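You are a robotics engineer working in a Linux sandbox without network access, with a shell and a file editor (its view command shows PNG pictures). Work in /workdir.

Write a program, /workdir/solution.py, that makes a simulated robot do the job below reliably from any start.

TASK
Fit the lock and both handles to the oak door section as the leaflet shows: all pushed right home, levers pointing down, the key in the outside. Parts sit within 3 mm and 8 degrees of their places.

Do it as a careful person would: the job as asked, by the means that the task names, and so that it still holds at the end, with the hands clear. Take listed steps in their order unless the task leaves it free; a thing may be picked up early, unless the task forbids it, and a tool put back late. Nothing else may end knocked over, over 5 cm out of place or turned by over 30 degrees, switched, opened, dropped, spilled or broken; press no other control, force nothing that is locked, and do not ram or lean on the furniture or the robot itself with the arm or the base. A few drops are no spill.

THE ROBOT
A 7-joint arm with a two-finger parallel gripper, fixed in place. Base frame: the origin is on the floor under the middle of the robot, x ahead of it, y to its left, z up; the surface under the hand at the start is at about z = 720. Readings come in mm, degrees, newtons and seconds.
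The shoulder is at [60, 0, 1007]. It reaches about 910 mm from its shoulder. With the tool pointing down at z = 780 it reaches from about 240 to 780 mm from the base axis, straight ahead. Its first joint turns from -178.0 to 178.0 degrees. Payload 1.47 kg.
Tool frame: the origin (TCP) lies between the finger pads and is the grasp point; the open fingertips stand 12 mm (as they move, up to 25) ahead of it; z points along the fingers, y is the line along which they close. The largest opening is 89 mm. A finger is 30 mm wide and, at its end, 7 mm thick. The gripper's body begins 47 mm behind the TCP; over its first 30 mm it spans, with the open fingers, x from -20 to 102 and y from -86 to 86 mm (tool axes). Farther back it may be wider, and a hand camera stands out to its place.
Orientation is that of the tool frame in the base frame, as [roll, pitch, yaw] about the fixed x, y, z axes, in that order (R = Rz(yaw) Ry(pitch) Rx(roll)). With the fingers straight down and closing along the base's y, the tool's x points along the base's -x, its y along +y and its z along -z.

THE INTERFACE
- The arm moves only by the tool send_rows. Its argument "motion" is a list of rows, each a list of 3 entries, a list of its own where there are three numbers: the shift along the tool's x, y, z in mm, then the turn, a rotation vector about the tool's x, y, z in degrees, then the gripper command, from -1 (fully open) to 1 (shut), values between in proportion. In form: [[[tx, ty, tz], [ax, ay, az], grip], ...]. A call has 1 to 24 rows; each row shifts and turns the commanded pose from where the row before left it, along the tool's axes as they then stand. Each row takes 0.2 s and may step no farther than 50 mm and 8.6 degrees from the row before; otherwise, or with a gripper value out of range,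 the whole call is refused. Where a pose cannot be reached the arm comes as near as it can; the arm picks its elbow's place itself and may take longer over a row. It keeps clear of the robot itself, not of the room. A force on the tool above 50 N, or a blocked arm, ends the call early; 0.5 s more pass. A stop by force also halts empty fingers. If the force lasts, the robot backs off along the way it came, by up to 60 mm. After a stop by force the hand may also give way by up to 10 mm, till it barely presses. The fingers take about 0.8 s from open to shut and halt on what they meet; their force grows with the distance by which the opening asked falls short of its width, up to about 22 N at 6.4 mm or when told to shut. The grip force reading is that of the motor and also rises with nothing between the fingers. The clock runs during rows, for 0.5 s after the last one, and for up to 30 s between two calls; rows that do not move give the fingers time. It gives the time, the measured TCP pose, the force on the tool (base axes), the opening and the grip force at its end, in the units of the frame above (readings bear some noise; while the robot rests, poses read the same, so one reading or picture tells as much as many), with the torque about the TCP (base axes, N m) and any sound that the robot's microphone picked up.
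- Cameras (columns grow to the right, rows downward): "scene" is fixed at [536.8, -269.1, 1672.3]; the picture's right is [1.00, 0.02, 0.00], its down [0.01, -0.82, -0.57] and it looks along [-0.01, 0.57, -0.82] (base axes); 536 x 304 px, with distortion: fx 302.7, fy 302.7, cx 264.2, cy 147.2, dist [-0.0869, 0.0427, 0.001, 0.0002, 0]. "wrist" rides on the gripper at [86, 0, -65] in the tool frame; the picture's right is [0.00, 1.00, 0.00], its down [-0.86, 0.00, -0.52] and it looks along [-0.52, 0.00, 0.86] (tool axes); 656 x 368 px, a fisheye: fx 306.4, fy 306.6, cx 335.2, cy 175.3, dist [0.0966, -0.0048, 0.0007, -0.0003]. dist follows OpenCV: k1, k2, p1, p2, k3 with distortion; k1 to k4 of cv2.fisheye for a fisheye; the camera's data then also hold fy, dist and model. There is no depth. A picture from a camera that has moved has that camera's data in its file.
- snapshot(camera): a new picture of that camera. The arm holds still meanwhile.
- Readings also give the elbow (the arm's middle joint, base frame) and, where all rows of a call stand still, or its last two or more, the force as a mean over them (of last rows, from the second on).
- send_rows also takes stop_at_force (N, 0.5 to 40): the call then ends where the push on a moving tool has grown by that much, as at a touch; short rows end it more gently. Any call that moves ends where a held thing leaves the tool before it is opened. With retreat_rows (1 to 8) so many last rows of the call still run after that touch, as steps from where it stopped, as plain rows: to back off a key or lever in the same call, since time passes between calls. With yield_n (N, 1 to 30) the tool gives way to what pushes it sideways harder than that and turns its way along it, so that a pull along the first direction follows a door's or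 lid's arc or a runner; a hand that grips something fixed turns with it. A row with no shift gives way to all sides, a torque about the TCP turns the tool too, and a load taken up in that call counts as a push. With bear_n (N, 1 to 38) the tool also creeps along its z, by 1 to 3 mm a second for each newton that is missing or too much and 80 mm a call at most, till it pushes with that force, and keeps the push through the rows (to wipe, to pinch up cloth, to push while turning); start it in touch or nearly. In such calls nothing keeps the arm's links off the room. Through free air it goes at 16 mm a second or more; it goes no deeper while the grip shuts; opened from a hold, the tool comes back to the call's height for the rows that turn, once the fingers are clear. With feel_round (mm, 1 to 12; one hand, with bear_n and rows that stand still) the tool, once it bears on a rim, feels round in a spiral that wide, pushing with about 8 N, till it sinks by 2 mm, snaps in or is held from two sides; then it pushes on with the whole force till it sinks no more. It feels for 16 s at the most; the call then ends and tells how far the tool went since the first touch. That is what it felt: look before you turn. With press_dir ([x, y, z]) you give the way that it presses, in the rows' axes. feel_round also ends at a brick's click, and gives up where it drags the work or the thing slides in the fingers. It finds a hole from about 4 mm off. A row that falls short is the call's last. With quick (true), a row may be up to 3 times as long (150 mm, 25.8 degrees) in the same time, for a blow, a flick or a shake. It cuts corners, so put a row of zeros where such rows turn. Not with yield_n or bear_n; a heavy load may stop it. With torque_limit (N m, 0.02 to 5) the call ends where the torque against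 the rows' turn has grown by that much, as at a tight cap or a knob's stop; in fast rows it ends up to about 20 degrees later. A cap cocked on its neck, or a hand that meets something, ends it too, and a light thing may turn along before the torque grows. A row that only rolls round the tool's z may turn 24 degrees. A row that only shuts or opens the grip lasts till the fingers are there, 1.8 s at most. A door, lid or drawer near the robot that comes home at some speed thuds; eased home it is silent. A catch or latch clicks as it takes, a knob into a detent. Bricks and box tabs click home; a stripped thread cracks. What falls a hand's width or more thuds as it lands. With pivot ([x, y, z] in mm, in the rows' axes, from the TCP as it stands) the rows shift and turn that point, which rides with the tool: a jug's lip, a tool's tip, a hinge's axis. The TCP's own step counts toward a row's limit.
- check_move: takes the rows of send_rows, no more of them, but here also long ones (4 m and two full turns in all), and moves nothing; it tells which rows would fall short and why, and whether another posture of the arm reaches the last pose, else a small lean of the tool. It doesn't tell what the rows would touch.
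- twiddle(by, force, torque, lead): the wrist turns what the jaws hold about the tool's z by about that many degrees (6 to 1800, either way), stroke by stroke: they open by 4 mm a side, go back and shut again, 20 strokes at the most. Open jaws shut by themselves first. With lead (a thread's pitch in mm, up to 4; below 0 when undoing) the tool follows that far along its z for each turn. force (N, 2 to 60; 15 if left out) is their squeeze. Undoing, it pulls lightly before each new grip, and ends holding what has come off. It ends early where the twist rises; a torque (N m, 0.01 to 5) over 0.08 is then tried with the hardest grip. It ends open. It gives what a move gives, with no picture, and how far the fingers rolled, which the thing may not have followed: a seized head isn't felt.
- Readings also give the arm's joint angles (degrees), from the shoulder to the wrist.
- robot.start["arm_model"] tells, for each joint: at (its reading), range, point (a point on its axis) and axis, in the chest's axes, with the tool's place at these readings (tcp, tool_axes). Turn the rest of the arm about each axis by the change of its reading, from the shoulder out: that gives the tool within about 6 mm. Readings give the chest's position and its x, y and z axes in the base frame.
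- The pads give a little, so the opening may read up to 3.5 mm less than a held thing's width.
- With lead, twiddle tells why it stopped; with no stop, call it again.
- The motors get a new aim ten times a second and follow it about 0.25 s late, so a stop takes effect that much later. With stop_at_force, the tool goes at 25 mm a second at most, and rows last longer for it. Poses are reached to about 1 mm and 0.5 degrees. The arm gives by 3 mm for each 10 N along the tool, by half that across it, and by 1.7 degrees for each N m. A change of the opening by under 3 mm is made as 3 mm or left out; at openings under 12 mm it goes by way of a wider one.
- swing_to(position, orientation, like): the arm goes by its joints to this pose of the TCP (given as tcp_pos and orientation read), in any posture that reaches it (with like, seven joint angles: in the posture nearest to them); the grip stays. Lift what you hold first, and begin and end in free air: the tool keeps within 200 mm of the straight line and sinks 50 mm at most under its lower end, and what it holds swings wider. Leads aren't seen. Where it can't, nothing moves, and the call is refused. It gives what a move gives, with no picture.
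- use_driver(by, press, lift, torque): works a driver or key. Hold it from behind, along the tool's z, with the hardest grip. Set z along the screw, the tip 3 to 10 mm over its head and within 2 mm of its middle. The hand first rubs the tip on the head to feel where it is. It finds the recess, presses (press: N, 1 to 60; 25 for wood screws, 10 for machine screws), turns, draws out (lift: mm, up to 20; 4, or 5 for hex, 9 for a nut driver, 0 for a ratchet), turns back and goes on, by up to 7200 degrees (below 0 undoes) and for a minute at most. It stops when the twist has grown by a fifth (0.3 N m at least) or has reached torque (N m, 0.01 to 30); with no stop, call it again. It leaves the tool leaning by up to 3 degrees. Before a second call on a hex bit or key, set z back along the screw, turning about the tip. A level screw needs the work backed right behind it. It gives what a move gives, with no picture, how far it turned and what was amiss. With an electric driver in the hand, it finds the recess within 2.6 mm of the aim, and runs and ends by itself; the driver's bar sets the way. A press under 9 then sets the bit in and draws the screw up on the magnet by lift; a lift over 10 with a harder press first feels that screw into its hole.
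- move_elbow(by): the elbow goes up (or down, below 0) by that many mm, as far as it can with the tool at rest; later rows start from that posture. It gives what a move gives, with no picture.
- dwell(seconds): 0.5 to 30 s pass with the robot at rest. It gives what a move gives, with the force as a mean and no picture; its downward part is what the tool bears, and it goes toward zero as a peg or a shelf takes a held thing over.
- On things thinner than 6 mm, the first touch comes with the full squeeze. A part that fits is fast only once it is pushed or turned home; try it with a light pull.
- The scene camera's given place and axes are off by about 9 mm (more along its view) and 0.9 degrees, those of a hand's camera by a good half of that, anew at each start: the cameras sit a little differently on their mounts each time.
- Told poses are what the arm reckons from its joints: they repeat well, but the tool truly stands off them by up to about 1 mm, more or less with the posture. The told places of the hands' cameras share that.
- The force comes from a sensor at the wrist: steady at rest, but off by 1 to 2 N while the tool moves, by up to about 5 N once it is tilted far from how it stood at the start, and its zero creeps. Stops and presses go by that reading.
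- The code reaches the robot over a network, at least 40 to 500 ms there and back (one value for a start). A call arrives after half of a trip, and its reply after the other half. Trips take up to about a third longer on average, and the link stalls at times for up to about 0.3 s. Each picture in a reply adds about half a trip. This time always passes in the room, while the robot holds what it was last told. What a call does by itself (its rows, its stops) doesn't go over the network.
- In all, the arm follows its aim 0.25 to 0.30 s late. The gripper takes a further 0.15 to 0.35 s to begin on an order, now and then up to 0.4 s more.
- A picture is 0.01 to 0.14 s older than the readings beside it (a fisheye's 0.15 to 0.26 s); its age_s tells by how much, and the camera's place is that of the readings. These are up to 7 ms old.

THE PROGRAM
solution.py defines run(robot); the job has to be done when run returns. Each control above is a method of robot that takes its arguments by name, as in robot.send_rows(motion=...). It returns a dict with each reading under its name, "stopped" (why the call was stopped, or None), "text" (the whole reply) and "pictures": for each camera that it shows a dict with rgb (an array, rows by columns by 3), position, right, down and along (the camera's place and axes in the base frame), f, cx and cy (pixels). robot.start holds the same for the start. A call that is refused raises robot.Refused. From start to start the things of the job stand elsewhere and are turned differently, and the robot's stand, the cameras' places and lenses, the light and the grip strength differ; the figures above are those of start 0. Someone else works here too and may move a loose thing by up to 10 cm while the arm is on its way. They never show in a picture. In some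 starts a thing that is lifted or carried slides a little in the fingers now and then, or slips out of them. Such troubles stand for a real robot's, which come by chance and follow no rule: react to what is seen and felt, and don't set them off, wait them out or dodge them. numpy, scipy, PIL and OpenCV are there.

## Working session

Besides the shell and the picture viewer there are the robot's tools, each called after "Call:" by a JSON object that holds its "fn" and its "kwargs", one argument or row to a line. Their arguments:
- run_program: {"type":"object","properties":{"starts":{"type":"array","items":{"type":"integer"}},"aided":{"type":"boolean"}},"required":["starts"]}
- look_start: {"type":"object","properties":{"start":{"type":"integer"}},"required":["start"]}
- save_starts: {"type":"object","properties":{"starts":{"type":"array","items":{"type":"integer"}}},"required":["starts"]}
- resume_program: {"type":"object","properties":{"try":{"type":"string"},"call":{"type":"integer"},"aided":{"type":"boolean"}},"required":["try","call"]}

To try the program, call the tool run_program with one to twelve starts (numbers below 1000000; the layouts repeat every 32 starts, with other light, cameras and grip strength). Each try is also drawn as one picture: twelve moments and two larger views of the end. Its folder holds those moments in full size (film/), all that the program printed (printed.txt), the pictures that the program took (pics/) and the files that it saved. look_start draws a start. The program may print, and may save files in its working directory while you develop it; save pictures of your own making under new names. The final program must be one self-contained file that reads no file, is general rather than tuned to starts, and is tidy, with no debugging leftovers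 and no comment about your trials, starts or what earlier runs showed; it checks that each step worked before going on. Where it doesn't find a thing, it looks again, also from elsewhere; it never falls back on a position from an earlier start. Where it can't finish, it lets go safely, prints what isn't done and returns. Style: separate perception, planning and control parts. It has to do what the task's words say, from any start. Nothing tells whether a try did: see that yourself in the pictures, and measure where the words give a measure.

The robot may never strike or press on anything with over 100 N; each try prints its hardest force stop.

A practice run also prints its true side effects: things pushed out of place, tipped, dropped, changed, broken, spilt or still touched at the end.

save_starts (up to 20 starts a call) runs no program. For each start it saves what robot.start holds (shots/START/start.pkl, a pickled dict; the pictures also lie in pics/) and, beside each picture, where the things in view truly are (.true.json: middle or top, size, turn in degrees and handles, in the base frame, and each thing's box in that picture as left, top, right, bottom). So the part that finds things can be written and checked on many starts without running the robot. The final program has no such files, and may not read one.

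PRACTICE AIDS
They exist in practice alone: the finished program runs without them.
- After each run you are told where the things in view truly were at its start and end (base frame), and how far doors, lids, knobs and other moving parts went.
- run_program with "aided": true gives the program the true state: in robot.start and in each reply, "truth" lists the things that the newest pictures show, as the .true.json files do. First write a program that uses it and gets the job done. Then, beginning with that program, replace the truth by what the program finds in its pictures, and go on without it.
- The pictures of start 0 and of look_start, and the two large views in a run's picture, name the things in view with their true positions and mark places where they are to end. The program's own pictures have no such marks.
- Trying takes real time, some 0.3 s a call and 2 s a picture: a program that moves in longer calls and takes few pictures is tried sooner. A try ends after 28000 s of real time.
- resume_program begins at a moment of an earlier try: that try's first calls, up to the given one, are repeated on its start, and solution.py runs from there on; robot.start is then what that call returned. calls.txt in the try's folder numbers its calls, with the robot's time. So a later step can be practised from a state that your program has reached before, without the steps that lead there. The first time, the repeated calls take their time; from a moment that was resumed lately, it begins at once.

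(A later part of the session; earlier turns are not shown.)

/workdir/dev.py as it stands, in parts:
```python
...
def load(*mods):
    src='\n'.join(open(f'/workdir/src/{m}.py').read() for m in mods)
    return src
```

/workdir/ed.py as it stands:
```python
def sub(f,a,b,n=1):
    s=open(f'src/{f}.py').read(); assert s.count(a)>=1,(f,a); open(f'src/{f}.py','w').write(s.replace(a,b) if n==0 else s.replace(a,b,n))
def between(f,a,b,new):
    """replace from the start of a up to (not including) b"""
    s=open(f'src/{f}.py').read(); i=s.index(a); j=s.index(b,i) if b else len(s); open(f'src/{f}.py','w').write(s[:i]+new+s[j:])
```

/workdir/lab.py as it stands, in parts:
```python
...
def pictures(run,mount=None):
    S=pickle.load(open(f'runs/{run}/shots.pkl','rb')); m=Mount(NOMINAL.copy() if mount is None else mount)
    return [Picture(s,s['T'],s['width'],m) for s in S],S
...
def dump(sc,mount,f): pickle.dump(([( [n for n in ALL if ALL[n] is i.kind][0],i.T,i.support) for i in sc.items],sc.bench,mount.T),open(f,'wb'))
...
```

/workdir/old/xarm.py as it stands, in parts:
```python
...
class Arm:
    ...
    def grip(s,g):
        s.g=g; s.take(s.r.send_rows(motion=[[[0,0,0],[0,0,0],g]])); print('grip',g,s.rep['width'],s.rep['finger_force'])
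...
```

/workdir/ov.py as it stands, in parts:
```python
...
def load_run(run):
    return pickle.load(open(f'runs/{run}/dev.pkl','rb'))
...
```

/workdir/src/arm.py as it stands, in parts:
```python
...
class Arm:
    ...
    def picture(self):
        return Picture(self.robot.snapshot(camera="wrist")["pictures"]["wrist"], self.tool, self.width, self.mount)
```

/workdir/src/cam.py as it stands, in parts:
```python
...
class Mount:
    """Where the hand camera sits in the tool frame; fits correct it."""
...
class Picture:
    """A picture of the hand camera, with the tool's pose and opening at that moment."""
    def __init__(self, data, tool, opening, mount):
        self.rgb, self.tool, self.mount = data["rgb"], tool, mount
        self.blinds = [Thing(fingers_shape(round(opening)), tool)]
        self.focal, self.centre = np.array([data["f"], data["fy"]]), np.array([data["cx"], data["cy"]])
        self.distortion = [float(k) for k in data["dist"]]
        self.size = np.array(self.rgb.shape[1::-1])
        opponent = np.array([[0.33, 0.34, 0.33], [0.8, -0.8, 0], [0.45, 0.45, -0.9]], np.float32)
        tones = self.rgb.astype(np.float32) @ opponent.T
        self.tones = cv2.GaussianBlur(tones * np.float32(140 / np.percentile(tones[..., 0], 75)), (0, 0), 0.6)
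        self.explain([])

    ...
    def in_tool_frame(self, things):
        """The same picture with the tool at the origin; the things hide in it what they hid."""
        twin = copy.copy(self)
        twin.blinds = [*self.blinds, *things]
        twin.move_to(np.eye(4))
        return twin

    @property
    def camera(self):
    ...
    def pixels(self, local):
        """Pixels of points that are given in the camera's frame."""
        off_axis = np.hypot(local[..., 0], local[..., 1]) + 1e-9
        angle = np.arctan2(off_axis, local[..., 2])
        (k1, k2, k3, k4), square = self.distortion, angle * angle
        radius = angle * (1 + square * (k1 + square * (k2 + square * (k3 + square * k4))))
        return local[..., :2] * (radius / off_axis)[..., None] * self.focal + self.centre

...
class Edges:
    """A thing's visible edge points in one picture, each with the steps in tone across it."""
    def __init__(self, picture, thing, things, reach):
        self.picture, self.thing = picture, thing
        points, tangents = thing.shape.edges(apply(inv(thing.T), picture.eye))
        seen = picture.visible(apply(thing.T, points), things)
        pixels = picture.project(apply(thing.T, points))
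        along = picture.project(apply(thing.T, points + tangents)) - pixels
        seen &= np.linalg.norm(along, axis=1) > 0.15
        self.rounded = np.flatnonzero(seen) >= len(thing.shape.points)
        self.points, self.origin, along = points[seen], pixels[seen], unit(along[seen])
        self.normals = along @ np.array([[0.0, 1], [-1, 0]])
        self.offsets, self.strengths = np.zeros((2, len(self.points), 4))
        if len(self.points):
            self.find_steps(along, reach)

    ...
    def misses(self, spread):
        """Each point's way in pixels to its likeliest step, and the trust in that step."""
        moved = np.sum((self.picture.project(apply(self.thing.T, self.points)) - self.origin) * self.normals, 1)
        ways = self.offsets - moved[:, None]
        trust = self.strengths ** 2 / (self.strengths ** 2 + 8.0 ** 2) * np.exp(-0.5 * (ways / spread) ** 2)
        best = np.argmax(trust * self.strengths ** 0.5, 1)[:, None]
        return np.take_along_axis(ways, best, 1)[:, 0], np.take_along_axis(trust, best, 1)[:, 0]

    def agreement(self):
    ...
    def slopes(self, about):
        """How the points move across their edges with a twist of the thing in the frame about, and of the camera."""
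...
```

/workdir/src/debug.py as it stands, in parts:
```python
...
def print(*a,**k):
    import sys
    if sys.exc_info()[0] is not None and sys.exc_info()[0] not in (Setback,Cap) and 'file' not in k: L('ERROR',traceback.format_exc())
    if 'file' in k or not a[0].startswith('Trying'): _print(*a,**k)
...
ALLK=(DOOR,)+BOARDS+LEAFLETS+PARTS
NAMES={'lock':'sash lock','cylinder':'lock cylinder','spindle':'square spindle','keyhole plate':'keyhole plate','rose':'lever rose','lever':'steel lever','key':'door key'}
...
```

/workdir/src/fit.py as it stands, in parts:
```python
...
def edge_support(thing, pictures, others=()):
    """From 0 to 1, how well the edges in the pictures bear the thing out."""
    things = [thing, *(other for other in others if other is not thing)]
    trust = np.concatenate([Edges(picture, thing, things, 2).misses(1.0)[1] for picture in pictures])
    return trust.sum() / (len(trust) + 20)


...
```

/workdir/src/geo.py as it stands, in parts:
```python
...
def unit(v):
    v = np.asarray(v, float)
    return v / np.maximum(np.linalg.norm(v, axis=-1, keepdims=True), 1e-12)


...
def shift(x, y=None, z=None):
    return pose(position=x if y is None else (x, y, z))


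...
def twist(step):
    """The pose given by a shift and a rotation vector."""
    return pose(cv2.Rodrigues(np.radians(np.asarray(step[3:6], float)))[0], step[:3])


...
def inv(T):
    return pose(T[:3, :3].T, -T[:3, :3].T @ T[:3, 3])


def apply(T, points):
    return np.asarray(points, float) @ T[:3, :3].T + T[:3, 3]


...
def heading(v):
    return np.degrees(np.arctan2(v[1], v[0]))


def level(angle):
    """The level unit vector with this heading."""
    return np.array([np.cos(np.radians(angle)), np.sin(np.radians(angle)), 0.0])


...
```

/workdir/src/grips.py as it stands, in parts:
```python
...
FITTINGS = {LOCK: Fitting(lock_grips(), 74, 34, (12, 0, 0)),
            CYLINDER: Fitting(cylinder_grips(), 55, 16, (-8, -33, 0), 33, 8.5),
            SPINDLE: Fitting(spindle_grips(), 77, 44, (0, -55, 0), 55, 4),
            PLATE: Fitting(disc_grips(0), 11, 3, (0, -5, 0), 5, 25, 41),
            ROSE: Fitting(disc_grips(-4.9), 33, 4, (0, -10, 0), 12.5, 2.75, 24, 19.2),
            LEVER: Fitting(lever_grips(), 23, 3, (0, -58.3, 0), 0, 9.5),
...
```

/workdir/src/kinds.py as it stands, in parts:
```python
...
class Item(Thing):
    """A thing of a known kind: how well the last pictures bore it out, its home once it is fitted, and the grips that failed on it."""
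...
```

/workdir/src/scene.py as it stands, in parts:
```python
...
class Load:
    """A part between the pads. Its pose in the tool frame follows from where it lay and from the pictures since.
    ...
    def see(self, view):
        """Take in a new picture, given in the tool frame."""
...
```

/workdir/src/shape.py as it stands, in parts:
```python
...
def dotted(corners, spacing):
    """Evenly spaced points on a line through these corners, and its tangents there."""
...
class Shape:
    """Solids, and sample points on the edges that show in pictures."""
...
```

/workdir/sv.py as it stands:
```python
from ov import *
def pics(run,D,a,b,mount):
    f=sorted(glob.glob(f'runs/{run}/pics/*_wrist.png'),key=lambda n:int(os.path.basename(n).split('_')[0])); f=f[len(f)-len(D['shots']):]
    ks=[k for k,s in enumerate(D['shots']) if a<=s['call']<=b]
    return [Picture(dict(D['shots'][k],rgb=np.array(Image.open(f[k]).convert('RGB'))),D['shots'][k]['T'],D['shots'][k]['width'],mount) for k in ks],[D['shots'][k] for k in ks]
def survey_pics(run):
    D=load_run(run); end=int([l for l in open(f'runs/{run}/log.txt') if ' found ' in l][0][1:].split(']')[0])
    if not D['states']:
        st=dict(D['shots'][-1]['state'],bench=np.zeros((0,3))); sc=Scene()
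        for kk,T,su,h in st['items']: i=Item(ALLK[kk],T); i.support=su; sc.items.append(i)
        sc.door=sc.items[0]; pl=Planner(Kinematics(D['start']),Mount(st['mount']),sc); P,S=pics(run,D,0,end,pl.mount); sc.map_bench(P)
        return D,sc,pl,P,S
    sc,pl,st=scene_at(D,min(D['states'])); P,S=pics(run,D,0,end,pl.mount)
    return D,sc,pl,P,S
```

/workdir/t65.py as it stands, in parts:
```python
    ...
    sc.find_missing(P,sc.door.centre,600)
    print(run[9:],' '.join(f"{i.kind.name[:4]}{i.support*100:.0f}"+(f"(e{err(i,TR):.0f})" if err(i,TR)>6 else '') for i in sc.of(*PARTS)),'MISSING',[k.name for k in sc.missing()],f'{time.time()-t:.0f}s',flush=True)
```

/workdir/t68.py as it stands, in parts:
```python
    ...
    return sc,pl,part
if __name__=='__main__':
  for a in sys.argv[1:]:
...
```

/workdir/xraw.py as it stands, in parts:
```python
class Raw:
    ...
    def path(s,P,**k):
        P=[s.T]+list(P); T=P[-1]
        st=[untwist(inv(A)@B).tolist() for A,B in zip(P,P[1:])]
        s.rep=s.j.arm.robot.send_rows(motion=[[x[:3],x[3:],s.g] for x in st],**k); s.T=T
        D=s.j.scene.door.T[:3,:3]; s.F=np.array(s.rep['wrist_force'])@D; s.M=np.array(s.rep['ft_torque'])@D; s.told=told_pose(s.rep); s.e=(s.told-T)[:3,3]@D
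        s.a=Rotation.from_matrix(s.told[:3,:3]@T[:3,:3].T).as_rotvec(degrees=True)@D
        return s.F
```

```bash
cd /workdir; cat > hv.py <<'EOF'
# held-view sequences of the aided runs
from sv import *
def sequences(run):
    D=load_run(run); S=D['shots']
    f=sorted(glob.glob(f'runs/{run}/pics/*_wrist.png'),key=lambda n:int(os.path.basename(n).split('_')[0])); f=f[len(f)-len(S):]
    k=0; out=[]
    while k<len(S):
        if not S[k]['held']: k+=1; continue
        j=k
        while j<len(S) and S[j]['held']: j+=1
        idx=S[k]['held'][0]; kind=ALLK[S[k]['state']['items'][idx][0]]
        T0=S[k-1]['state']['items'][idx][1]; g=inv(T0)@S[k-1]['T']
        grips=FITTINGS[kind].grips
        gi=int(np.argmin([np.abs(x.tool-g)[:3,3].sum()+60*np.abs(x.tool-g)[:3,:3].sum() for x in grips]))
        views=[]
        for n in range(k-1,j):
            s=S[n]; i2=s['held'][0] if s['held'] else idx
            tr=[np.array(t['centre']) for t in s['truth'] if t['name']==NAMES[kind.name]]
            c=apply(s['T']@S[k]['held'][1],kind.shape.centre)
            t=min(tr,key=lambda t:np.linalg.norm(t-c)) if tr else None
            views.append(dict({a:b for a,b in s.items() if a not in('state','truth','held')},file=f[n],mount=s['state']['mount'],
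                 others=[(kk,T) for m,(kk,T,su,h) in enumerate(s['state']['items']) if m!=i2],true=None if t is None else apply(inv(s['T']),t)))
        out.append(dict(run=run,kind=ALLK.index(kind),T0=T0,tool=grips[gi].tool,views=views[:9])); k=j
    return out
def replay(seq,cls):
    kind=ALLK[seq['kind']]; grip=min(FITTINGS[kind].grips,key=lambda x:np.abs(x.tool-seq['tool']).sum())
    part=Item(kind,seq['T0']); ld=cls(part,grip,seq['views'][0]['T']); res=[]
    for v in seq['views']:
        if v['true'] is None or abs(v['width']-grip.width)>3.5: break
        p=Picture(dict(v,rgb=np.array(Image.open(v['file']).convert('RGB'))),v['T'],v['width'],Mount(v['mount']))
        ld.see(p.in_tool_frame([Item(ALLK[k],T) for k,T in v['others']]))
        res.append(dict(call=v['call'],held=ld.held,err=apply(ld.held,kind.shape.centre)-v['true'],true=v['true'],slid=len(ld.views)==1 and len(ld.supports)>1,doubt=ld.in_doubt,support=part.support,exact=grip.exact))
    return res
if __name__=='__main__':
    Q=[]
    for r in sorted(glob.glob('runs/04[2-7]_start*/dev.pkl')):
        try: Q+=sequences(r.split('/')[1])
        except Exception as e: print(r,repr(e))
    pickle.dump(Q,open('held.pkl','wb'))
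    import collections
    print(collections.Counter(ALLK[q['kind']].name for q in Q),sum(len(q['views']) for q in Q))
EOF
python3 hv.py; cat > t73.py <<'EOF'
from hv import *
from multiprocessing import Pool
Q=pickle.load(open('held.pkl','rb'))
def job(a): return replay(Q[a[0]],globals()[a[1]])
if os.path.exists('variants.py'): exec(open('variants.py').read())
def report(R,sel):
    for name in sorted({ALLK[Q[k]['kind']].name for k in sel}):
      for exact in (True,False):
        rows=[(r,b) for k,res in zip(sel,R) if ALLK[Q[k]['kind']].name==name for b,r in zip(res,res[1:]) if r['exact']==exact and np.linalg.norm(r['true']-res[0]['true'])<15]
        if not rows: continue
        e=np.array([np.linalg.norm(r['err']) for r,b in rows]); mv=np.array([np.linalg.norm(r['true']-b['true']) for r,b in rows]); sl=np.array([r['slid'] for r,b in rows])
        print(f"{name:14s}{'exact' if exact else '     '} n{len(e):4d} med {np.median(e):.2f} >2 {np.sum(e>2):3d} >3 {np.sum(e>3):3d} >5 {np.sum(e>5):3d}  slid(still) {np.sum(sl&(mv<1.5))} slid(moved) {np.sum(sl&(mv>=1.5))}/{np.sum(mv>=1.5)} doubt {sum(r['doubt'] for r,b in rows)}")
if __name__=='__main__':
    sel=[k for k,q in enumerate(Q) if any(ALLK[q['kind']].name.startswith(n) for n in sys.argv[1].split(','))]
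    for v in sys.argv[2:]:
        t=time.time()
        with Pool(2) as p: R=p.map(job,[(k,v) for k in sel],4)
        print('##',v,f'{time.time()-t:.0f}s'); report(R,sel); pickle.dump((sel,R),open(f'res_{v}.pkl','wb'))
EOF
OMP_NUM_THREADS=1 python3 t73.py '' Load
```

```text
Counter({'cylinder': 398, 'rose': 146, 'lever': 115, 'keyhole plate': 68, 'lock': 54, 'spindle': 45, 'key': 17}) 4011
## Load 393s
cylinder      exact n 132 med 0.97 >2   6 >3   2 >5   0  slid(still) 3 slid(moved) 0/1 doubt 0
cylinder            n1260 med 1.42 >2 309 >3  25 >5   0  slid(still) 0 slid(moved) 4/10 doubt 0
key           exact n  60 med 1.20 >2   5 >3   0 >5   0  slid(still) 0 slid(moved) 0/1 doubt 0
key                 n   3 med 0.96 >2   0 >3   0 >5   0  slid(still) 0 slid(moved) 0/0 doubt 0
keyhole plate exact n 237 med 1.07 >2  37 >3   4 >5   0  slid(still) 8 slid(moved) 2/12 doubt 2
lever         exact n 194 med 1.96 >2  95 >3  42 >5   6  slid(still) 12 slid(moved) 5/15 doubt 0
lever               n 237 med 1.40 >2  72 >3  35 >5  17  slid(still) 19 slid(moved) 12/19 doubt 1
lock          exact n 185 med 1.36 >2  40 >3   8 >5   0  slid(still) 0 slid(moved) 2/7 doubt 0
lock                n  58 med 1.25 >2  14 >3   5 >5   0  slid(still) 0 slid(moved) 3/6 doubt 0
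rose          exact n 305 med 1.12 >2  40 >3  24 >5  22  slid(still) 2 slid(moved) 11/27 doubt 2
rose                n  12 med 0.95 >2   0 >3   0 >5   0  slid(still) 0 slid(moved) 0/0 doubt 0
spindle       exact n 139 med 1.24 >2  25 >3   9 >5   0  slid(still) 1 slid(moved) 0/8 doubt 0
spindle             n  16 med 1.66 >2   6 >3   1 >5   0  slid(still) 0 slid(moved) 0/1 doubt 0
```

```bash
cd /workdir; cat > t74.py <<'EOF'
from hv import *
Q=pickle.load(open('held.pkl','rb')); sel,R=pickle.load(open(f'res_{sys.argv[1]}.pkl','rb'))
for k,res in zip(sel,R):
    if ALLK[Q[k]['kind']].name.startswith(sys.argv[2]) and res and res[0]['exact']==int(sys.argv[3]) and max(np.linalg.norm(r['err']) for r in res)>float(sys.argv[4]):
        print(Q[k]['run'][:3]+Q[k]['run'][9:],res[0]['call'],' '.join(('S' if r['slid'] else '')+('D' if r['doubt'] else '')+','.join(f'{x:.0f}' for x in r['err']@r['held'][:3,:3]) for r in res))
EOF
python3 t74.py Load lever 1 2.5 | head -40; echo;  python3 t74.py Load lever 0 3.5 | head -30
```

```text
0420 742 0,-1,1 -0,-1,1 0,-0,1 S1,-1,1 0,-2,2 0,-3,2 0,-2,1 -0,-3,3
0425 726 1,-1,0 2,-1,-1 SD1,-11,-6 D-0,-11,-10 D-0,-10,-9 D-0,-10,-10 D-1,-9,-10 D-1,-9,-10 D-0,-9,-10
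0427 612 0,-2,2 -0,-2,2 0,-0,2 0,-0,2 0,-1,2
0427 687 -0,-0,1 0,-1,1 -1,-1,2 S1,-2,2 1,-2,2 0,-3,3 1,-2,3 0,-4,2
0429 859 -1,-2,1 -1,-1,1 S-0,-2,2 0,-3,3 1,-3,2
0429 984 0,-2,2 -0,-2,1 0,-1,1 S1,-1,1 1,-0,1 0,-1,1 S1,-2,2 1,-2,2 0,-2,2
0435 709 -1,-5,-0 -1,-4,0 1,-4,-0 0,-3,-0 1,-4,-1
0435 833 1,-1,1 1,-1,1 S-0,-3,1 -1,-3,1 -1,-3,1
04513 3767 -1,-0,2 -2,-0,3 0,-2,2 0,-2,2 1,-2,3
04513 3995 -1,0,2 -1,-0,2 -1,1,2 -1,0,3 -1,-0,3
04515 1037 0,-3,2 0,-2,1 -0,-2,2 0,-1,1 0,-1,2
04515 1166 -1,-1,1 -0,-1,1 1,-2,1 1,-2,1 1,-2,1
04521 3436 -0,-1,2 -0,-1,3
04713 902 -2,-1,2 -1,-2,3 -1,-2,2 -1,-3,2 0,-2,2
04715 831 0,-2,3 0,-1,3 0,-1,3 0,-1,3 -0,-1,2
04715 908 0,-2,2 1,-1,2 -0,-2,3 1,-2,2 0,-1,2
04722 1021 0,-2,1 0,-2,1 0,-1,1 0,-1,1 1,-1,1
04722 1099 1,-1,1 1,-1,1 0,-2,1 S-1,-2,1 -1,-3,1 -1,-2,1 -1,-2,1 -1,-3,2
04727 705 0,0,0 0,1,-0 -1,-0,0 0,-1,1 S-1,-7,4 -0,-6,3 0,-6,3 -1,-6,4
04729 1011 -0,-1,1 -0,-2,1 0,-1,1 S1,-3,1
04729 1158 -0,-2,1 -0,-1,1 -0,-1,1 S1,-2,1 1,-1,1 0,-2,2 S2,-3,2 1,-2,2 S0,-5,2
04729 1551 0,-0,1 -0,-1,1 -0,-1,0 S1,-2,1 1,-1,2 S-0,-3,2 S1,-0,1 1,-1,1 S0,-4,2
04730 775 0,-0,1 -0,0,1 S0,-5,2 -0,-5,2 0,-4,2

04511 969 2,-1,2 S4,-1,1
04513 3921 -13,23,0 -13,23,1 -13,23,-0 -12,23,-0 -12,23,0 -13,23,1 -13,24,-0 -13,24,-0 -13,24,-0
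04521 2879 0,0,0 S0,0,0 S4,-4,0 5,-4,0 4,-4,0 5,-4,1 5,-4,1 4,-4,1 4,-4,1
04521 3012 1,1,-0 0,0,-1 S-1,-3,1 -1,-3,1 -1,-3,0 -1,-3,0 -1,-3,1 -1,-4,1 -1,-3,1
04521 3396 1,1,2 3,2,2 1,1,2 1,1,2 2,1,1
04521 3477 -3,-1,-1 -1,-0,0 -2,0,1 S-2,-1,1 S1,-0,1 1,-1,1 S-1,-1,1 S-12,-0,2 -12,-1,2
04713 676 1,-1,2 0,-0,1 S-3,0,-30 S-3,-1,-42 S2,1,-53 1,1,-53 2,0,-53 SD1,1,-69 SD-9,0,-62
04713 781 1,1,2 1,1,1 SD-4,-2,-42 D-4,-3,-42 SD-2,-4,-40 D-2,-4,-40
04723 752 2,0,4 1,0,2 S1,1,-1 1,1,0 0,1,-0
04729 1300 -2,-0,3 -1,-0,0 S-2,-1,-0 -2,-1,-0 -2,-1,0 S-3,0,0 S-4,-1,-1 -3,-1,-1 S-3,-2,1
```

```bash
cd /workdir; sed -n 96,193p src/shape.py; cat src/geo.py | sed -n 1,30p
```

```text
    def box(self, x0, x1, y0, y1, z0, z1, edges=True):
        return self.prism(rectangle(x0, x1, y0, y1), z0, z1, edges=edges)

    def rod(self, centre, radius, low, high, plane, rims=(True, True)):
        """A round rod; where its sides show depends on the view."""
        self.prism(arc(centre, radius, count=17)[:-1], low, high, plane, edges=False)
        for height in itertools.compress((low, high), rims):
            self.mark(arc(centre, radius), height, plane)
        self.rods.append((plane @ shift(*centre, 0), radius, low, high))
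        return self

    @cached_property
    def outline(self):
        return np.concatenate([solid.outline for solid in self.solids])

    @cached_property
    def centre(self):
        return (self.outline.min(0) + self.outline.max(0)) / 2

    @cached_property
    def radius(self):
        return np.linalg.norm(self.outline - self.centre, axis=1).max()

    @cached_property
    def spheres(self):
        return np.array([[*solid.centre, solid.radius] for solid in self.solids])

    @cached_property
    def ledges(self):
        """Points along the middle of the solids' tops, where no other solid covers them."""
        points = []
        for low, high in ((solid.corners.min(0), solid.corners.max(0)) for solid in self.solids):
            row = np.linspace(low[0], high[0], 2 * int((high[0] - low[0]) / 65) + 3)[1::2]
            points += [(x, (low[1] + high[1]) / 2, high[2]) for x in row]
        return np.array([point for point in points if self.distance(np.array([point]) + 3 * Z, 1) > 0])

    def edges(self, eye):
        """Edge points and their tangents for an eye at this place."""
        points, tangents = [self.points], [self.tangents]
        for plane, radius, low, high in self.rods:
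            local = apply(inv(plane), eye)
            spread = np.degrees(np.arccos(min(1.0, radius / max(np.hypot(*local[:2]), 1e-6))))
            for side in (-spread, spread):
                ends = apply(plane, radius * level(heading(local) + side) + np.outer((low, high), Z))
                on_side, along = dotted(ends, self.spacing)
                points.append(on_side)
                tangents.append(along)
        return np.concatenate(points), np.concatenate(tangents)

    def template(self, view, count=64):
        """A fixed number of the edge points that show from one of the VIEW_DIRECTIONS, with their tangents."""
        if view not in self.templates:
            eye = self.centre + 400 * VIEW_DIRECTIONS[view]
            points, tangents = self.edges(eye)
            shown = np.flatnonzero(~self.hides(eye, points) & (np.abs(tangents @ VIEW_DIRECTIONS[view]) < 0.9))
            self.templates[view] = np.stack([points, tangents])[:, shown[np.linspace(0, len(shown) - 1, count).astype(int)]]
        return self.templates[view]

    def hides(self, eye, points):
        """Which of the points lie behind a solid, seen from the eye."""
        hidden, rays = np.zeros(len(points), bool), points - eye
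        towards = self.spheres[:, :3] - eye
        near = (unit(rays) @ towards.T) ** 2 > (towards ** 2).sum(1) - self.spheres[:, 3] ** 2
        for k in np.flatnonzero(near.any(0)):
            hidden[near[:, k]] |= self.solids[k].hides(eye, rays[near[:, k]])
        return hidden

    def distance(self, points, limit):
        """How near the points come to the solids, if nearer than limit."""
        points = points[np.linalg.norm(points - self.centre, axis=1) < self.radius + limit]
        near = cdist(points, self.spheres[:, :3]) < self.spheres[:, 3] + max(limit, 0)
        return min([limit] + [self.solids[k].distance(points[near[:, k]]).min() for k in np.flatnonzero(near.any(0))])


class Thing:
    """A shape at a pose."""

    def __init__(self, shape, T):
        self.shape, self.T = shape, T

    @property
    def centre(self):
        return apply(self.T, self.shape.centre)

    def hides(self, eye, points):
        local = inv(self.T)
        return self.shape.hides(apply(local, eye), apply(local, points))

    def distance(self, points, limit):
        return self.shape.distance(apply(inv(self.T), points), limit)

    def clearance(self, other, limit):
        """The gap to another thing, if less than limit; below zero where they overlap."""
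        if np.linalg.norm(self.centre - other.centre) > self.shape.radius + other.shape.radius + limit:
            return limit
        limit = self.distance(apply(other.T, other.shape.outline), limit)
        return other.distance(apply(self.T, self.shape.outline), limit)
import contextlib
import copy
import itertools
from collections import Counter
from functools import cached_property, lru_cache

import cv2
import numpy as np
from scipy.spatial import ConvexHull
from scipy.spatial.distance import cdist
from scipy.spatial.transform import Rotation

# =============================================================================
# Geometry: poses are 4x4 matrices, lengths are mm, angles are degrees
# =============================================================================

X, Y, Z = np.eye(3)


def unit(v):
    v = np.asarray(v, float)
    return v / np.maximum(np.linalg.norm(v, axis=-1, keepdims=True), 1e-12)


def pose(rotation=np.eye(3), position=(0, 0, 0)):
    T = np.zeros((4, 4))
    T[:3, :3], T[:3, 3], T[3, 3] = rotation, position, 1
    return T
```

```bash
cd /workdir; cat > variants.py <<'EOF'
import hv,lab
NS=Edges.__init__.__globals__
OPT=dict(prior=None,rw=1.0,sw=1.0,g=(0.04,0.16),stiff=(3,4,6))
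def edges2(self, eye):
    points, tangents = [self.points], [self.tangents]
    for plane, radius, low, high in self.rods:
        local = apply(inv(plane), eye)
        spread = np.degrees(np.arccos(min(1.0, radius / max(np.hypot(*local[:2]), 1e-6))))
        for side in (-1, 1):
            ends = apply(plane, radius * level(heading(local) + side*spread) + np.outer((low, high), Z))
            on_side, along = dotted(ends, self.spacing)
            points.append(on_side); tangents.append(side*along)
    return np.concatenate(points), np.concatenate(tangents)
Shape.edges=edges2
def fit2(things, pictures, others, give, reaches, about=None, mount_give=(1e-4,) * 6):
    about, mount = shift(things[0].centre) if about is None else about, pictures[0].mount
    stiffness, drift = 1 / np.r_[give, mount_give] ** 2.0, np.zeros(12)
    for reach in reaches:
        found = [Edges(picture, thing, [*things, *others], reach) for picture in pictures for thing in things]
        for spread in np.geomspace(0.7 * reach, max(0.25 * reach, 0.6), 4):
            H, g = np.diag(stiffness), -stiffness * drift
            for edges in (edges for edges in found if len(edges.points)):
                ways, trust = edges.misses(spread)
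                J = edges.slopes(about)
                w=trust / max(0.7, 0.5 * spread) ** 2*np.where(edges.rounded,OPT['rw'],1)
                weighted = J.T * w
                H, g = H + weighted @ J, g + weighted @ ways
                if OPT['prior']:
                    r=w*edges.rounded; a=r@J; n=r.sum()+1/OPT['prior']**2
                    H,g=H-np.outer(a,a)/n,g-a*(r@ways)/n
            step = np.linalg.solve(H, g)
            for thing in things:
                thing.T = about @ twist(step[:6]) @ inv(about) @ thing.T
            about, mount.T, drift = about @ twist(step[:6]), mount.T @ twist(step[6:]), drift + step
def es2(thing, pictures, others=()):
    things = [thing, *(other for other in others if other is not thing)]
    E=[Edges(picture, thing, things, 2) for picture in pictures]
    trust = np.concatenate([e.misses(1.0)[1] for e in E]); w=np.concatenate([np.where(e.rounded,OPT['sw'],1) for e in E])
    return trust@w / (w.sum() + 20)
NS['fit']=fit2; NS['edge_support']=es2
def variant(name,**o):
    class V(Load):
        def __init__(s,*a):
            OPT.update(dict(prior=None,rw=1.0,sw=1.0),**o); Load.__init__(s,*a)
    globals()[name]=V
variant('A',prior=1.5)
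variant('B',rw=0.3,sw=0.3)
variant('C',prior=1.5,sw=0.3)
variant('D',prior=1.5,rw=0.4,sw=0.3)
variant('E',rw=0.1,sw=0.15)
EOF
OMP_NUM_THREADS=1 python3 t73.py lever A B C D E
```

```text
## A 62s
lever         exact n 194 med 1.86 >2  86 >3  29 >5   3  slid(still) 11 slid(moved) 5/15 doubt 0
lever               n 237 med 1.43 >2  73 >3  34 >5  18  slid(still) 14 slid(moved) 12/19 doubt 0
## B 61s
lever         exact n 194 med 1.66 >2  62 >3  17 >5   3  slid(still) 0 slid(moved) 5/15 doubt 0
lever               n 237 med 1.15 >2  47 >3  25 >5  18  slid(still) 11 slid(moved) 12/19 doubt 0
## C 62s
lever         exact n 194 med 1.77 >2  76 >3  23 >5   0  slid(still) 0 slid(moved) 5/15 doubt 0
lever               n 237 med 1.37 >2  64 >3  33 >5  22  slid(still) 11 slid(moved) 12/19 doubt 0
## D 62s
lever         exact n 194 med 1.71 >2  63 >3  18 >5   1  slid(still) 1 slid(moved) 5/15 doubt 0
lever               n 237 med 1.16 >2  43 >3  26 >5   9  slid(still) 9 slid(moved) 12/19 doubt 0
## E 61s
lever         exact n 194 med 1.65 >2  59 >3  15 >5   1  slid(still) 0 slid(moved) 5/15 doubt 0
lever               n 237 med 1.09 >2  49 >3  29 >5  13  slid(still) 10 slid(moved) 12/19 doubt 0
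```

```bash
cd /workdir; rm variants.py; cat > p5.py <<'EOF'
from ed import *
sub('cam','''        self.rgb, self.tool, self.mount = data["rgb"], tool, mount
''','''        self.rgb, self.tool, self.mount, self.side_weight = data["rgb"], tool, mount, 1.0
''')
sub('cam','''        """The same picture with the tool at the origin; the things hide in it what they hid."""
        twin = copy.copy(self)
        twin.blinds = [*self.blinds, *things]
''','''        """The same picture with the tool at the origin; the things hide in it what they hid.

        From so near, a polished rod shows what it mirrors rather than its sides, so those count for less.
        """
        twin = copy.copy(self)
        twin.blinds, twin.side_weight = [*self.blinds, *things], 0.22
''')
sub('cam','''        self.points, self.origin, along = points[seen], pixels[seen], unit(along[seen])
''','''        self.weights = np.where(self.rounded, picture.side_weight, 1.0)
        self.points, self.origin, along = points[seen], pixels[seen], unit(along[seen])
''')
sub('cam','''np.take_along_axis(trust, best, 1)[:, 0]
''','''self.weights * np.take_along_axis(trust, best, 1)[:, 0]
''')
sub('fit','''    trust = np.concatenate([Edges(picture, thing, things, 2).misses(1.0)[1] for picture in pictures])
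    return trust.sum() / (len(trust) + 20)
''','''    found = [Edges(picture, thing, things, 2) for picture in pictures]
    return sum(edges.misses(1.0)[1].sum() for edges in found) / (sum(edges.weights.sum() for edges in found) + 20)
''')
EOF
python3 p5.py; OMP_NUM_THREADS=1 python3 t73.py '' Load
```

```text
## Load 333s
cylinder      exact n 132 med 1.05 >2   7 >3   2 >5   0  slid(still) 3 slid(moved) 0/1 doubt 0
cylinder            n1260 med 1.51 >2 356 >3  26 >5   0  slid(still) 0 slid(moved) 4/10 doubt 0
key           exact n  60 med 1.20 >2   5 >3   0 >5   0  slid(still) 0 slid(moved) 0/1 doubt 0
key                 n   3 med 0.96 >2   0 >3   0 >5   0  slid(still) 0 slid(moved) 0/0 doubt 0
keyhole plate exact n 237 med 1.08 >2  36 >3   4 >5   0  slid(still) 6 slid(moved) 2/12 doubt 2
lever         exact n 194 med 1.66 >2  61 >3  20 >5   3  slid(still) 0 slid(moved) 5/15 doubt 0
lever               n 237 med 1.11 >2  42 >3  23 >5  17  slid(still) 9 slid(moved) 12/19 doubt 0
lock          exact n 185 med 1.36 >2  40 >3   8 >5   0  slid(still) 0 slid(moved) 2/7 doubt 0
lock                n  58 med 1.25 >2  14 >3   5 >5   0  slid(still) 0 slid(moved) 3/6 doubt 0
rose          exact n 305 med 1.12 >2  46 >3  24 >5  22  slid(still) 2 slid(moved) 12/27 doubt 2
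rose                n  12 med 1.01 >2   0 >3   0 >5   0  slid(still) 0 slid(moved) 0/0 doubt 0
spindle       exact n 139 med 1.24 >2  25 >3   9 >5   0  slid(still) 1 slid(moved) 0/8 doubt 0
spindle             n  16 med 1.66 >2   6 >3   1 >5   0  slid(still) 0 slid(moved) 0/1 doubt 0
```

```bash
cd /workdir; python3 t74.py Load rose 1 4; python3 t74.py Load lever 1 3.5;python3 t74.py Load lever 0 3.5; python3 t74.py Load spindle 1 3;  python3 t74.py Load lock 1 3
```

```text
04512 3573 19,98,-36 -1,99,-75 -129,106,-184 -66,56,-129 -67,76,-128 -127,107,-184 -67,55,-129 -67,76,-129 -129,107,-184
04512 3914 -121,-34,115 -121,-35,70 -46,-47,-66 -1,-98,-0 -1,-78,-1 -46,-48,-66 -1,-98,-0 -1,-78,-0 -46,-47,-66
04512 4130 -79,-127,-85 -41,-127,-59 10,-93,-126 -3,-93,-141
04512 4161 44,107,-135 7,107,-109 -85,37,-128 -78,37,-145
04512 4191 8,37,-164 -26,37,-134 -57,-88,-118 -51,-88,-136
04512 4244 109,-89,-44 65,-90,-39 -47,-47,-67 -1,-98,-1 -1,-77,-0 -47,-48,-65 -1,-97,-1 -0,-77,-0 -47,-48,-65
04512 4478 38,-128,122 37,-83,122 -71,309,60 -83,309,74
04512 4530 104,310,-85 59,310,-78 -36,37,-149 -25,37,-163
04512 4562 -0,36,-162 -32,37,-130 46,-47,66 2,-98,1 1,-78,-0 46,-48,67 1,-98,1 1,-78,0 46,-48,66
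04512 4776 168,-36,-15 140,-36,21 47,-47,65 1,-98,-0 1,-79,0 45,-49,66 1,-98,0 1,-79,0 46,-47,66
04512 4988 72,-126,94 35,-126,68 -10,-93,127 3,-93,141
04512 5019 -68,106,131 -27,106,113 56,-88,118 49,-88,136
04512 5052 -102,-86,110 -57,-86,105 16,106,132 3,106,147
04512 5082 36,105,-152 -2,106,-126 -68,-96,-123 -63,-96,-140
04512 5111 104,-95,-121 60,-95,-117 -17,106,-133 -4,106,-147
04512 5141 8,107,-149 -23,106,-117 -105,-97,-91 -105,-98,-110
04512 5172 69,-96,-143 26,-97,-126 -101,-30,-133 -93,-30,-152
04512 5201 -5,-29,-184 -40,-29,-155 46,-47,66 1,-98,0 -0,-79,1 46,-48,66 2,-98,0 0,-79,1 46,-47,66
04512 5413 112,-136,48 79,-136,18 -46,-47,-65 -1,-98,-1 -2,-78,-1 -45,-49,-66 -1,-97,-1 -2,-78,-1 -46,-47,-67
04512 5629 -50,-40,170 -75,-40,133 -46,-47,-67 -1,-98,1 -2,-79,-1 -46,-47,-67 -1,-98,0 -2,-78,-1 -46,-48,-67
04512 5835 -71,-136,99 -34,-136,73 107,-96,91 106,-98,110
04512 5889 58,73,-141 100,73,-125 -119,-88,-53 -126,-88,-72
04512 5921 -50,-88,144 -10,-88,122 124,-30,93 125,-29,111
04512 5953 -76,-31,146 -33,-30,133 37,39,148 24,36,164
04512 5982 1,36,165 34,36,133 -46,-47,-66 -2,-98,0 0,-80,-2 -47,-47,-66 -2,-98,-0 -1,-79,0 -46,-47,-66
04512 6212 114,-81,56 69,-81,55 -36,37,-149 -23,37,-163
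04512 6244 165,37,17 137,37,-18 -46,-48,-66 -1,-99,-1 -2,-79,-1 -46,-47,-67 -1,-98,-0 -1,-79,-1 -46,-47,-67
04512 6468 -115,-127,-28 -70,-127,-29 36,35,150 24,36,164
04512 6501 112,38,-116 67,38,-115 -47,-48,-66 -1,-97,-0 -2,-77,-0 -46,-47,-66 0,-98,-0 -1,-77,-1 -46,-47,-66
04512 6766 -17,-129,-128 -17,-84,-127 189,259,39 200,259,25
04512 6799 -196,-251,49 -163,-250,79 46,-48,66 1,-99,-1 1,-79,1 46,-48,66 1,-98,0 1,-78,0 46,-48,65
04512 7011 164,-29,-6 132,-30,-37 -46,-47,-66 -1,-98,-1 -1,-78,-1 -46,-48,-66 -1,-98,-0 -1,-78,0 -46,-48,-67
04512 7239 92,-31,-92 49,-31,-80 91,-123,-38 111,-123,-36
04512 7270 120,-122,-27 75,-122,-34 -46,-48,-65 -2,-98,-0 -1,-78,-1 -46,-48,-66 -1,-97,-0 -1,-77,1 -46,-48,-66
04512 7499 0,-129,-131 0,-84,-131 257,-169,97 269,-170,84
04512 7533 261,-147,131 227,-147,160 46,-47,65 1,-98,-0 1,-78,1 45,-48,66 1,-98,1 0,-78,0 46,-47,66
04512 7747 100,-123,-62 57,-123,-50 -69,-97,-122 -63,-96,-140
04512 7813 40,111,155 1,111,132 120,-86,55 126,-88,71
04512 7847 -116,-89,88 -71,-90,88 9,-93,-126 -3,-93,-141
04512 7879 -62,-91,-137 -22,-91,-119 46,-48,66 1,-98,-0 2,-78,0 46,-50,67 -0,-98,1 1,-77,-0 46,-48,65
04512 8107 -120,-128,35 -119,-83,35 -126,94,-13 -139,93,-28
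04512 8141 149,88,-25 110,87,-49 -46,-47,-66 -1,-98,-1 -2,-78,-0 -45,-47,-67 -1,-98,0 -2,-78,-1 -46,-48,-66
04512 8354 92,49,135 101,49,91 -47,-47,-66 -1,-98,1 -1,-78,-0 -46,-48,-65 -1,-98,0 -1,-79,-1 -46,-47,-66
04512 8567 -83,-126,84 -62,-125,45 -46,-48,-65 -1,-98,-0 -1,-79,0 -46,-48,-66 -1,-98,0 -1,-79,0 -46,-47,-66
04512 8780 -66,-126,97 -51,-125,55 -46,-48,-65 -1,-98,0 -1,-79,-1 -46,-47,-65 -1,-98,0 -1,-78,0 -47,-47,-66
04512 9016 -134,-125,-64 -90,-125,-76 -267,144,-109 -282,140,-93
04512 9048 83,-126,-289 39,-126,-284 -46,-48,-66 -1,-98,-1 -2,-77,0 -47,-48,-66 -0,-98,-0 -1,-77,-1 -46,-47,-65
04512 9312 -32,-128,-126 -32,-84,-125 258,-169,95 270,-169,81
04516 752 1,9,-1 -0,11,-1 SD1,13,2 D1,13,2
04516 1091 0,14,1 1,14,1 S1,12,1 0,13,2 0,12,1 0,12,1 -1,12,2 -0,12,2 -0,12,2
04516 1302 -0,12,-0 -0,12,-1 -0,12,1 0,12,1
04516 1333 -0,13,0 0,13,1 1,13,0 0,12,0 1,13,-0 1,12,0 1,12,1 1,12,0 0,13,0
04519 965 -101,334,8 -102,334,51
04519 1602 -246,7,-115 -228,7,-155 14,59,-191 5,8,-116 -9,29,-114 14,61,-191 3,9,-117 4,28,-118 15,59,-192
04519 2081 -120,-119,-158 -84,-119,-186 14,60,-191 4,8,-117 4,28,-117 14,60,-191 4,9,-116 5,26,-116 15,59,-192
04519 2475 106,-126,-144 143,-126,-117 142,137,-88 130,137,-103
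04519 2507 -39,137,153 -82,137,142 175,-44,-215 S236,-104,-117 239,-74,-118 176,-43,-214 240,-94,-116 240,-74,-115 176,-43,-215
0425 726 1,-1,0 1,-1,-0 SD1,-4,-27 SD0,5,-16 D-0,5,-16 D-0,5,-16 D-0,5,-16 D-1,5,-16 D-0,5,-16
0429 984 0,-1,2 -0,-2,1 0,-1,1 0,-1,1 -0,-0,1 0,-1,1 S1,-3,2 1,-2,2 1,-3,2
0435 709 -0,-4,-0 -0,-3,0 1,-1,-0 1,0,-0 1,-0,-1
04729 1011 -0,-1,1 -0,-2,1 0,-1,1 S0,-4,2
04729 1158 -0,-1,1 -0,-1,1 -0,-1,1 -0,-1,1 -1,-1,1 -0,-1,1 S1,-5,3 -0,-4,3 0,-4,3
04513 3921 -13,23,0 -14,23,1 -13,23,-0 -13,23,-0 -12,23,0 -13,23,1 -12,23,-0 -12,23,-0 -12,23,-0
04517 4179 1,-1,1 0,-1,1 2,-0,1 S8,-0,1
04521 3012 1,1,-0 0,0,-1 S7,-5,12 7,-5,12 7,-5,11 7,-6,11 7,-6,12 8,-6,12 7,-6,12
04521 3477 -1,-0,-0 -1,-0,0 -1,0,1 S-1,0,0 S1,1,1 1,0,1 S-5,0,0 S-2,1,1 -3,-0,1
04713 676 1,-0,1 0,-0,1 S-3,1,-28 S-1,0,-37 -1,1,-45 -1,1,-45 S-10,-0,-49 S-12,-3,-48 S-13,-3,-51
04713 781 1,1,2 1,1,0 S-1,-1,-38 -1,-1,-38 D-0,-2,-38 D-0,-2,-38
04723 752 1,0,4 1,0,1 1,0,-0 1,0,1 1,0,0
04724 597 1,-1,0 0,-0,0 1,-0,0 1,0,0 SD1,-1,3 D1,-1,1
04729 1300 -1,-1,1 -1,-0,0 S-2,-1,-0 -2,-1,-0 -2,-1,0 S-3,0,0 -4,-0,-1 -3,-1,-1 -3,-1,0
0425 184 -1,-2,-1 -1,-2,-2 -0,-2,-1 -1,-3,-2 -1,-2,-1
04511 390 -0,0,0 -1,-0,-0 S-0,3,2 0,3,2 -0,3,2 -0,3,3 1,3,3 -0,3,3 -0,3,2
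04518 249 -0,-3,-2 -0,-2,-2
04516 125 1,-1,0 1,-1,-0 2,-0,-1 2,-0,-1 2,-1,-1 3,0,-2 2,-0,-2 2,-0,-2 2,-1,-2
04516 254 3,-1,-2 3,-1,-2 3,1,-2 3,1,-1 3,1,-2 2,1,-1 2,2,-1 3,1,-1 2,1,-2
```

```bash
cd /workdir; W=170 ./lg 047_start29 1720 2100 'confirm\|anchor\|reg \|touch\|lead -1.5\|held' | head -50; W=170 ./lg 047_start29 1345 1490 'confirm\|anchor\|reg \|touch\|lead \|held' | head -50
```

```text
[1720]    stop: None F [0.4 0.5 0.2] ['heard: thud']
[1721]    stop: None F [ 0.3  0.5 -0.2] ['heard: thud, thud']
[1730]  inspect 4 keyhol1 0.54 -0.2(0.3) lock0 0.63 -0.2(0.3) lever0 0.56 -0.7(0.8) rose1 0.53 -0.3(-0.4) cylind0 0.57 1.0(1.3) spindl0 0.43 -0.2(-0.1) keyhol0 0.51 -0.4(
[1730] == lever at [-164.  326.   66.] clock 3648 cpu 510 wall 4534
[1737]  review 3 lever 0.06 d62.4/139 GONE 5s
[1737] == search ['lever'] ['lever']
[1744]  review 6 lock b 0.64 d0.6/0 leafle 0.62 d8.2/2 0s
[1744]   tumbled lever 55 0.27 e404 48s
[1744]  found  62s
[1744] SETBACK something is not where it was
[1744] == search [] ['lever']
[1771]  review 12 cylind 0.66 d5.8/2 lock b 0.66 d0.2/0 leafle 0.53 d4.8/2 key 0.73 d8.2/2 1s
[1771]   tumbled lever 219 0.28 e370 160s
[1771]  found  182s
[1771]  inspect 4 keyhol1 0.53 -0.2(0.3) lock0 0.64 -0.2(0.3) lever0 0.54 -0.7(0.8) rose1 0.53 -0.2(-0.4) cylind0 0.57 1.0(1.3) spindl0 0.45 -0.2(-0.1) keyhol0 0.50 -0.3(
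[1771] == search [] ['lever']
[1797]  review 12 cylind 0.65 d0.7/0 lock b 0.65 d0.6/0 key 0.74 d0.6/0 0s
[1797]   tumbled lever 221 0.43 e671 157s
[1797]  found lever 0.43 [282. 565.  54.] up[ 1.   0.2 -0.2] e671 181s
[1797]  inspect 4 keyhol1 0.54 -0.3(0.3) lock0 0.64 -0.2(0.3) lever0 0.53 -0.7(0.8) rose1 0.55 -0.3(-0.4) cylind0 0.59 1.0(1.3) spindl0 0.46 -0.3(-0.1) keyhol0 0.49 -0.3(
[1797] == lever at [282. 565.  54.] clock 3827 cpu 952 wall 5086
[1797]  review 0  0s
[1797]  plan NONE 2s
[1797]  clearing CLEAR c6.1 take 69/-50 0.0 12s
[1797]  clearing CLEAR c6.1 take 69/-50 0.0 12s
[1805] SETBACK the lever is not where it was
[1807] == lever at [282. 565.  54.] clock 3877 cpu 979 wall 5136
[1807]  review 0  0s
[1807]   tumbled lever 1 None 0s
[1807]  plan NONE 2s
[1807]  clearing NONE 13s
[1807]  clearing NONE 13s
[1807]  nudge lever [282. 565.  54.]
[1807] SETBACK there is no way to get at the lever
[1807] == lever at [282. 565.  54.] clock 3877 cpu 1104 wall 5262
[1807]  review 0  0s
[1807]   tumbled lever 1 None 0s
[1807]  plan NONE 2s
[1807]  clearing CLEAR c6.1 take 69/-50 0.0 12s
[1807]  clearing CLEAR c6.1 take 69/-50 0.0 12s
[1809] SETBACK the lever is not where it was
[1811] == lever at [282. 565.  54.] clock 3914 cpu 1131 wall 5305
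[1811]  review 0  0s
[1811]   tumbled lever 1 None 0s
[1811]  plan NONE 2s
[1811]  clearing NONE 13s
[1811]  clearing NONE 13s
[1811]  nudge lever [282. 565.  54.]
[1811] SETBACK there is no way to get at the lever
[1811] == lever at [282. 565.  54.] clock 3914 cpu 1249 wall 5423
[1347]   aim [-0.2  0.3  0.4] [ 0.1 -0.1 -0. ]
[1349]   aim [-0.1  0.3  0.3] [ 0.  -0.1 -0. ]
[1386] SETBACK the lever does not go in
[1387]  parking st[-149. -270.  122.] c2.2 take - leave 58/-151 0.6 sh0 0s
[1389]   aim [-0.1  0.4  0.3] [ 0.  -0.1 -0. ]
[1391]   aim [-0.1  0.5  0.4] [ 0.1 -0.1  0. ]
[1430]   aim [-0.1  0.2  0.4] [ 0.1 -0.1  0.1]
[1432]   aim [-0.3  0.4  0.3] [ 0.  -0.  -0.1]
[1487]  inspect 4 keyhol1 0.53 -0.2(0.3) lock0 0.62 -0.2(0.3) lever0 0.54 -0.6(0.8) rose1 0.55 -0.2(-0.4) cylind0 0.59 1.0(1.3) spindl0 0.44 -0.0(-0.1) keyhol0 0.50 -0.3(
[1487] == lever at [-180.  327.   28.] clock 3136 cpu 462 wall 3991
```

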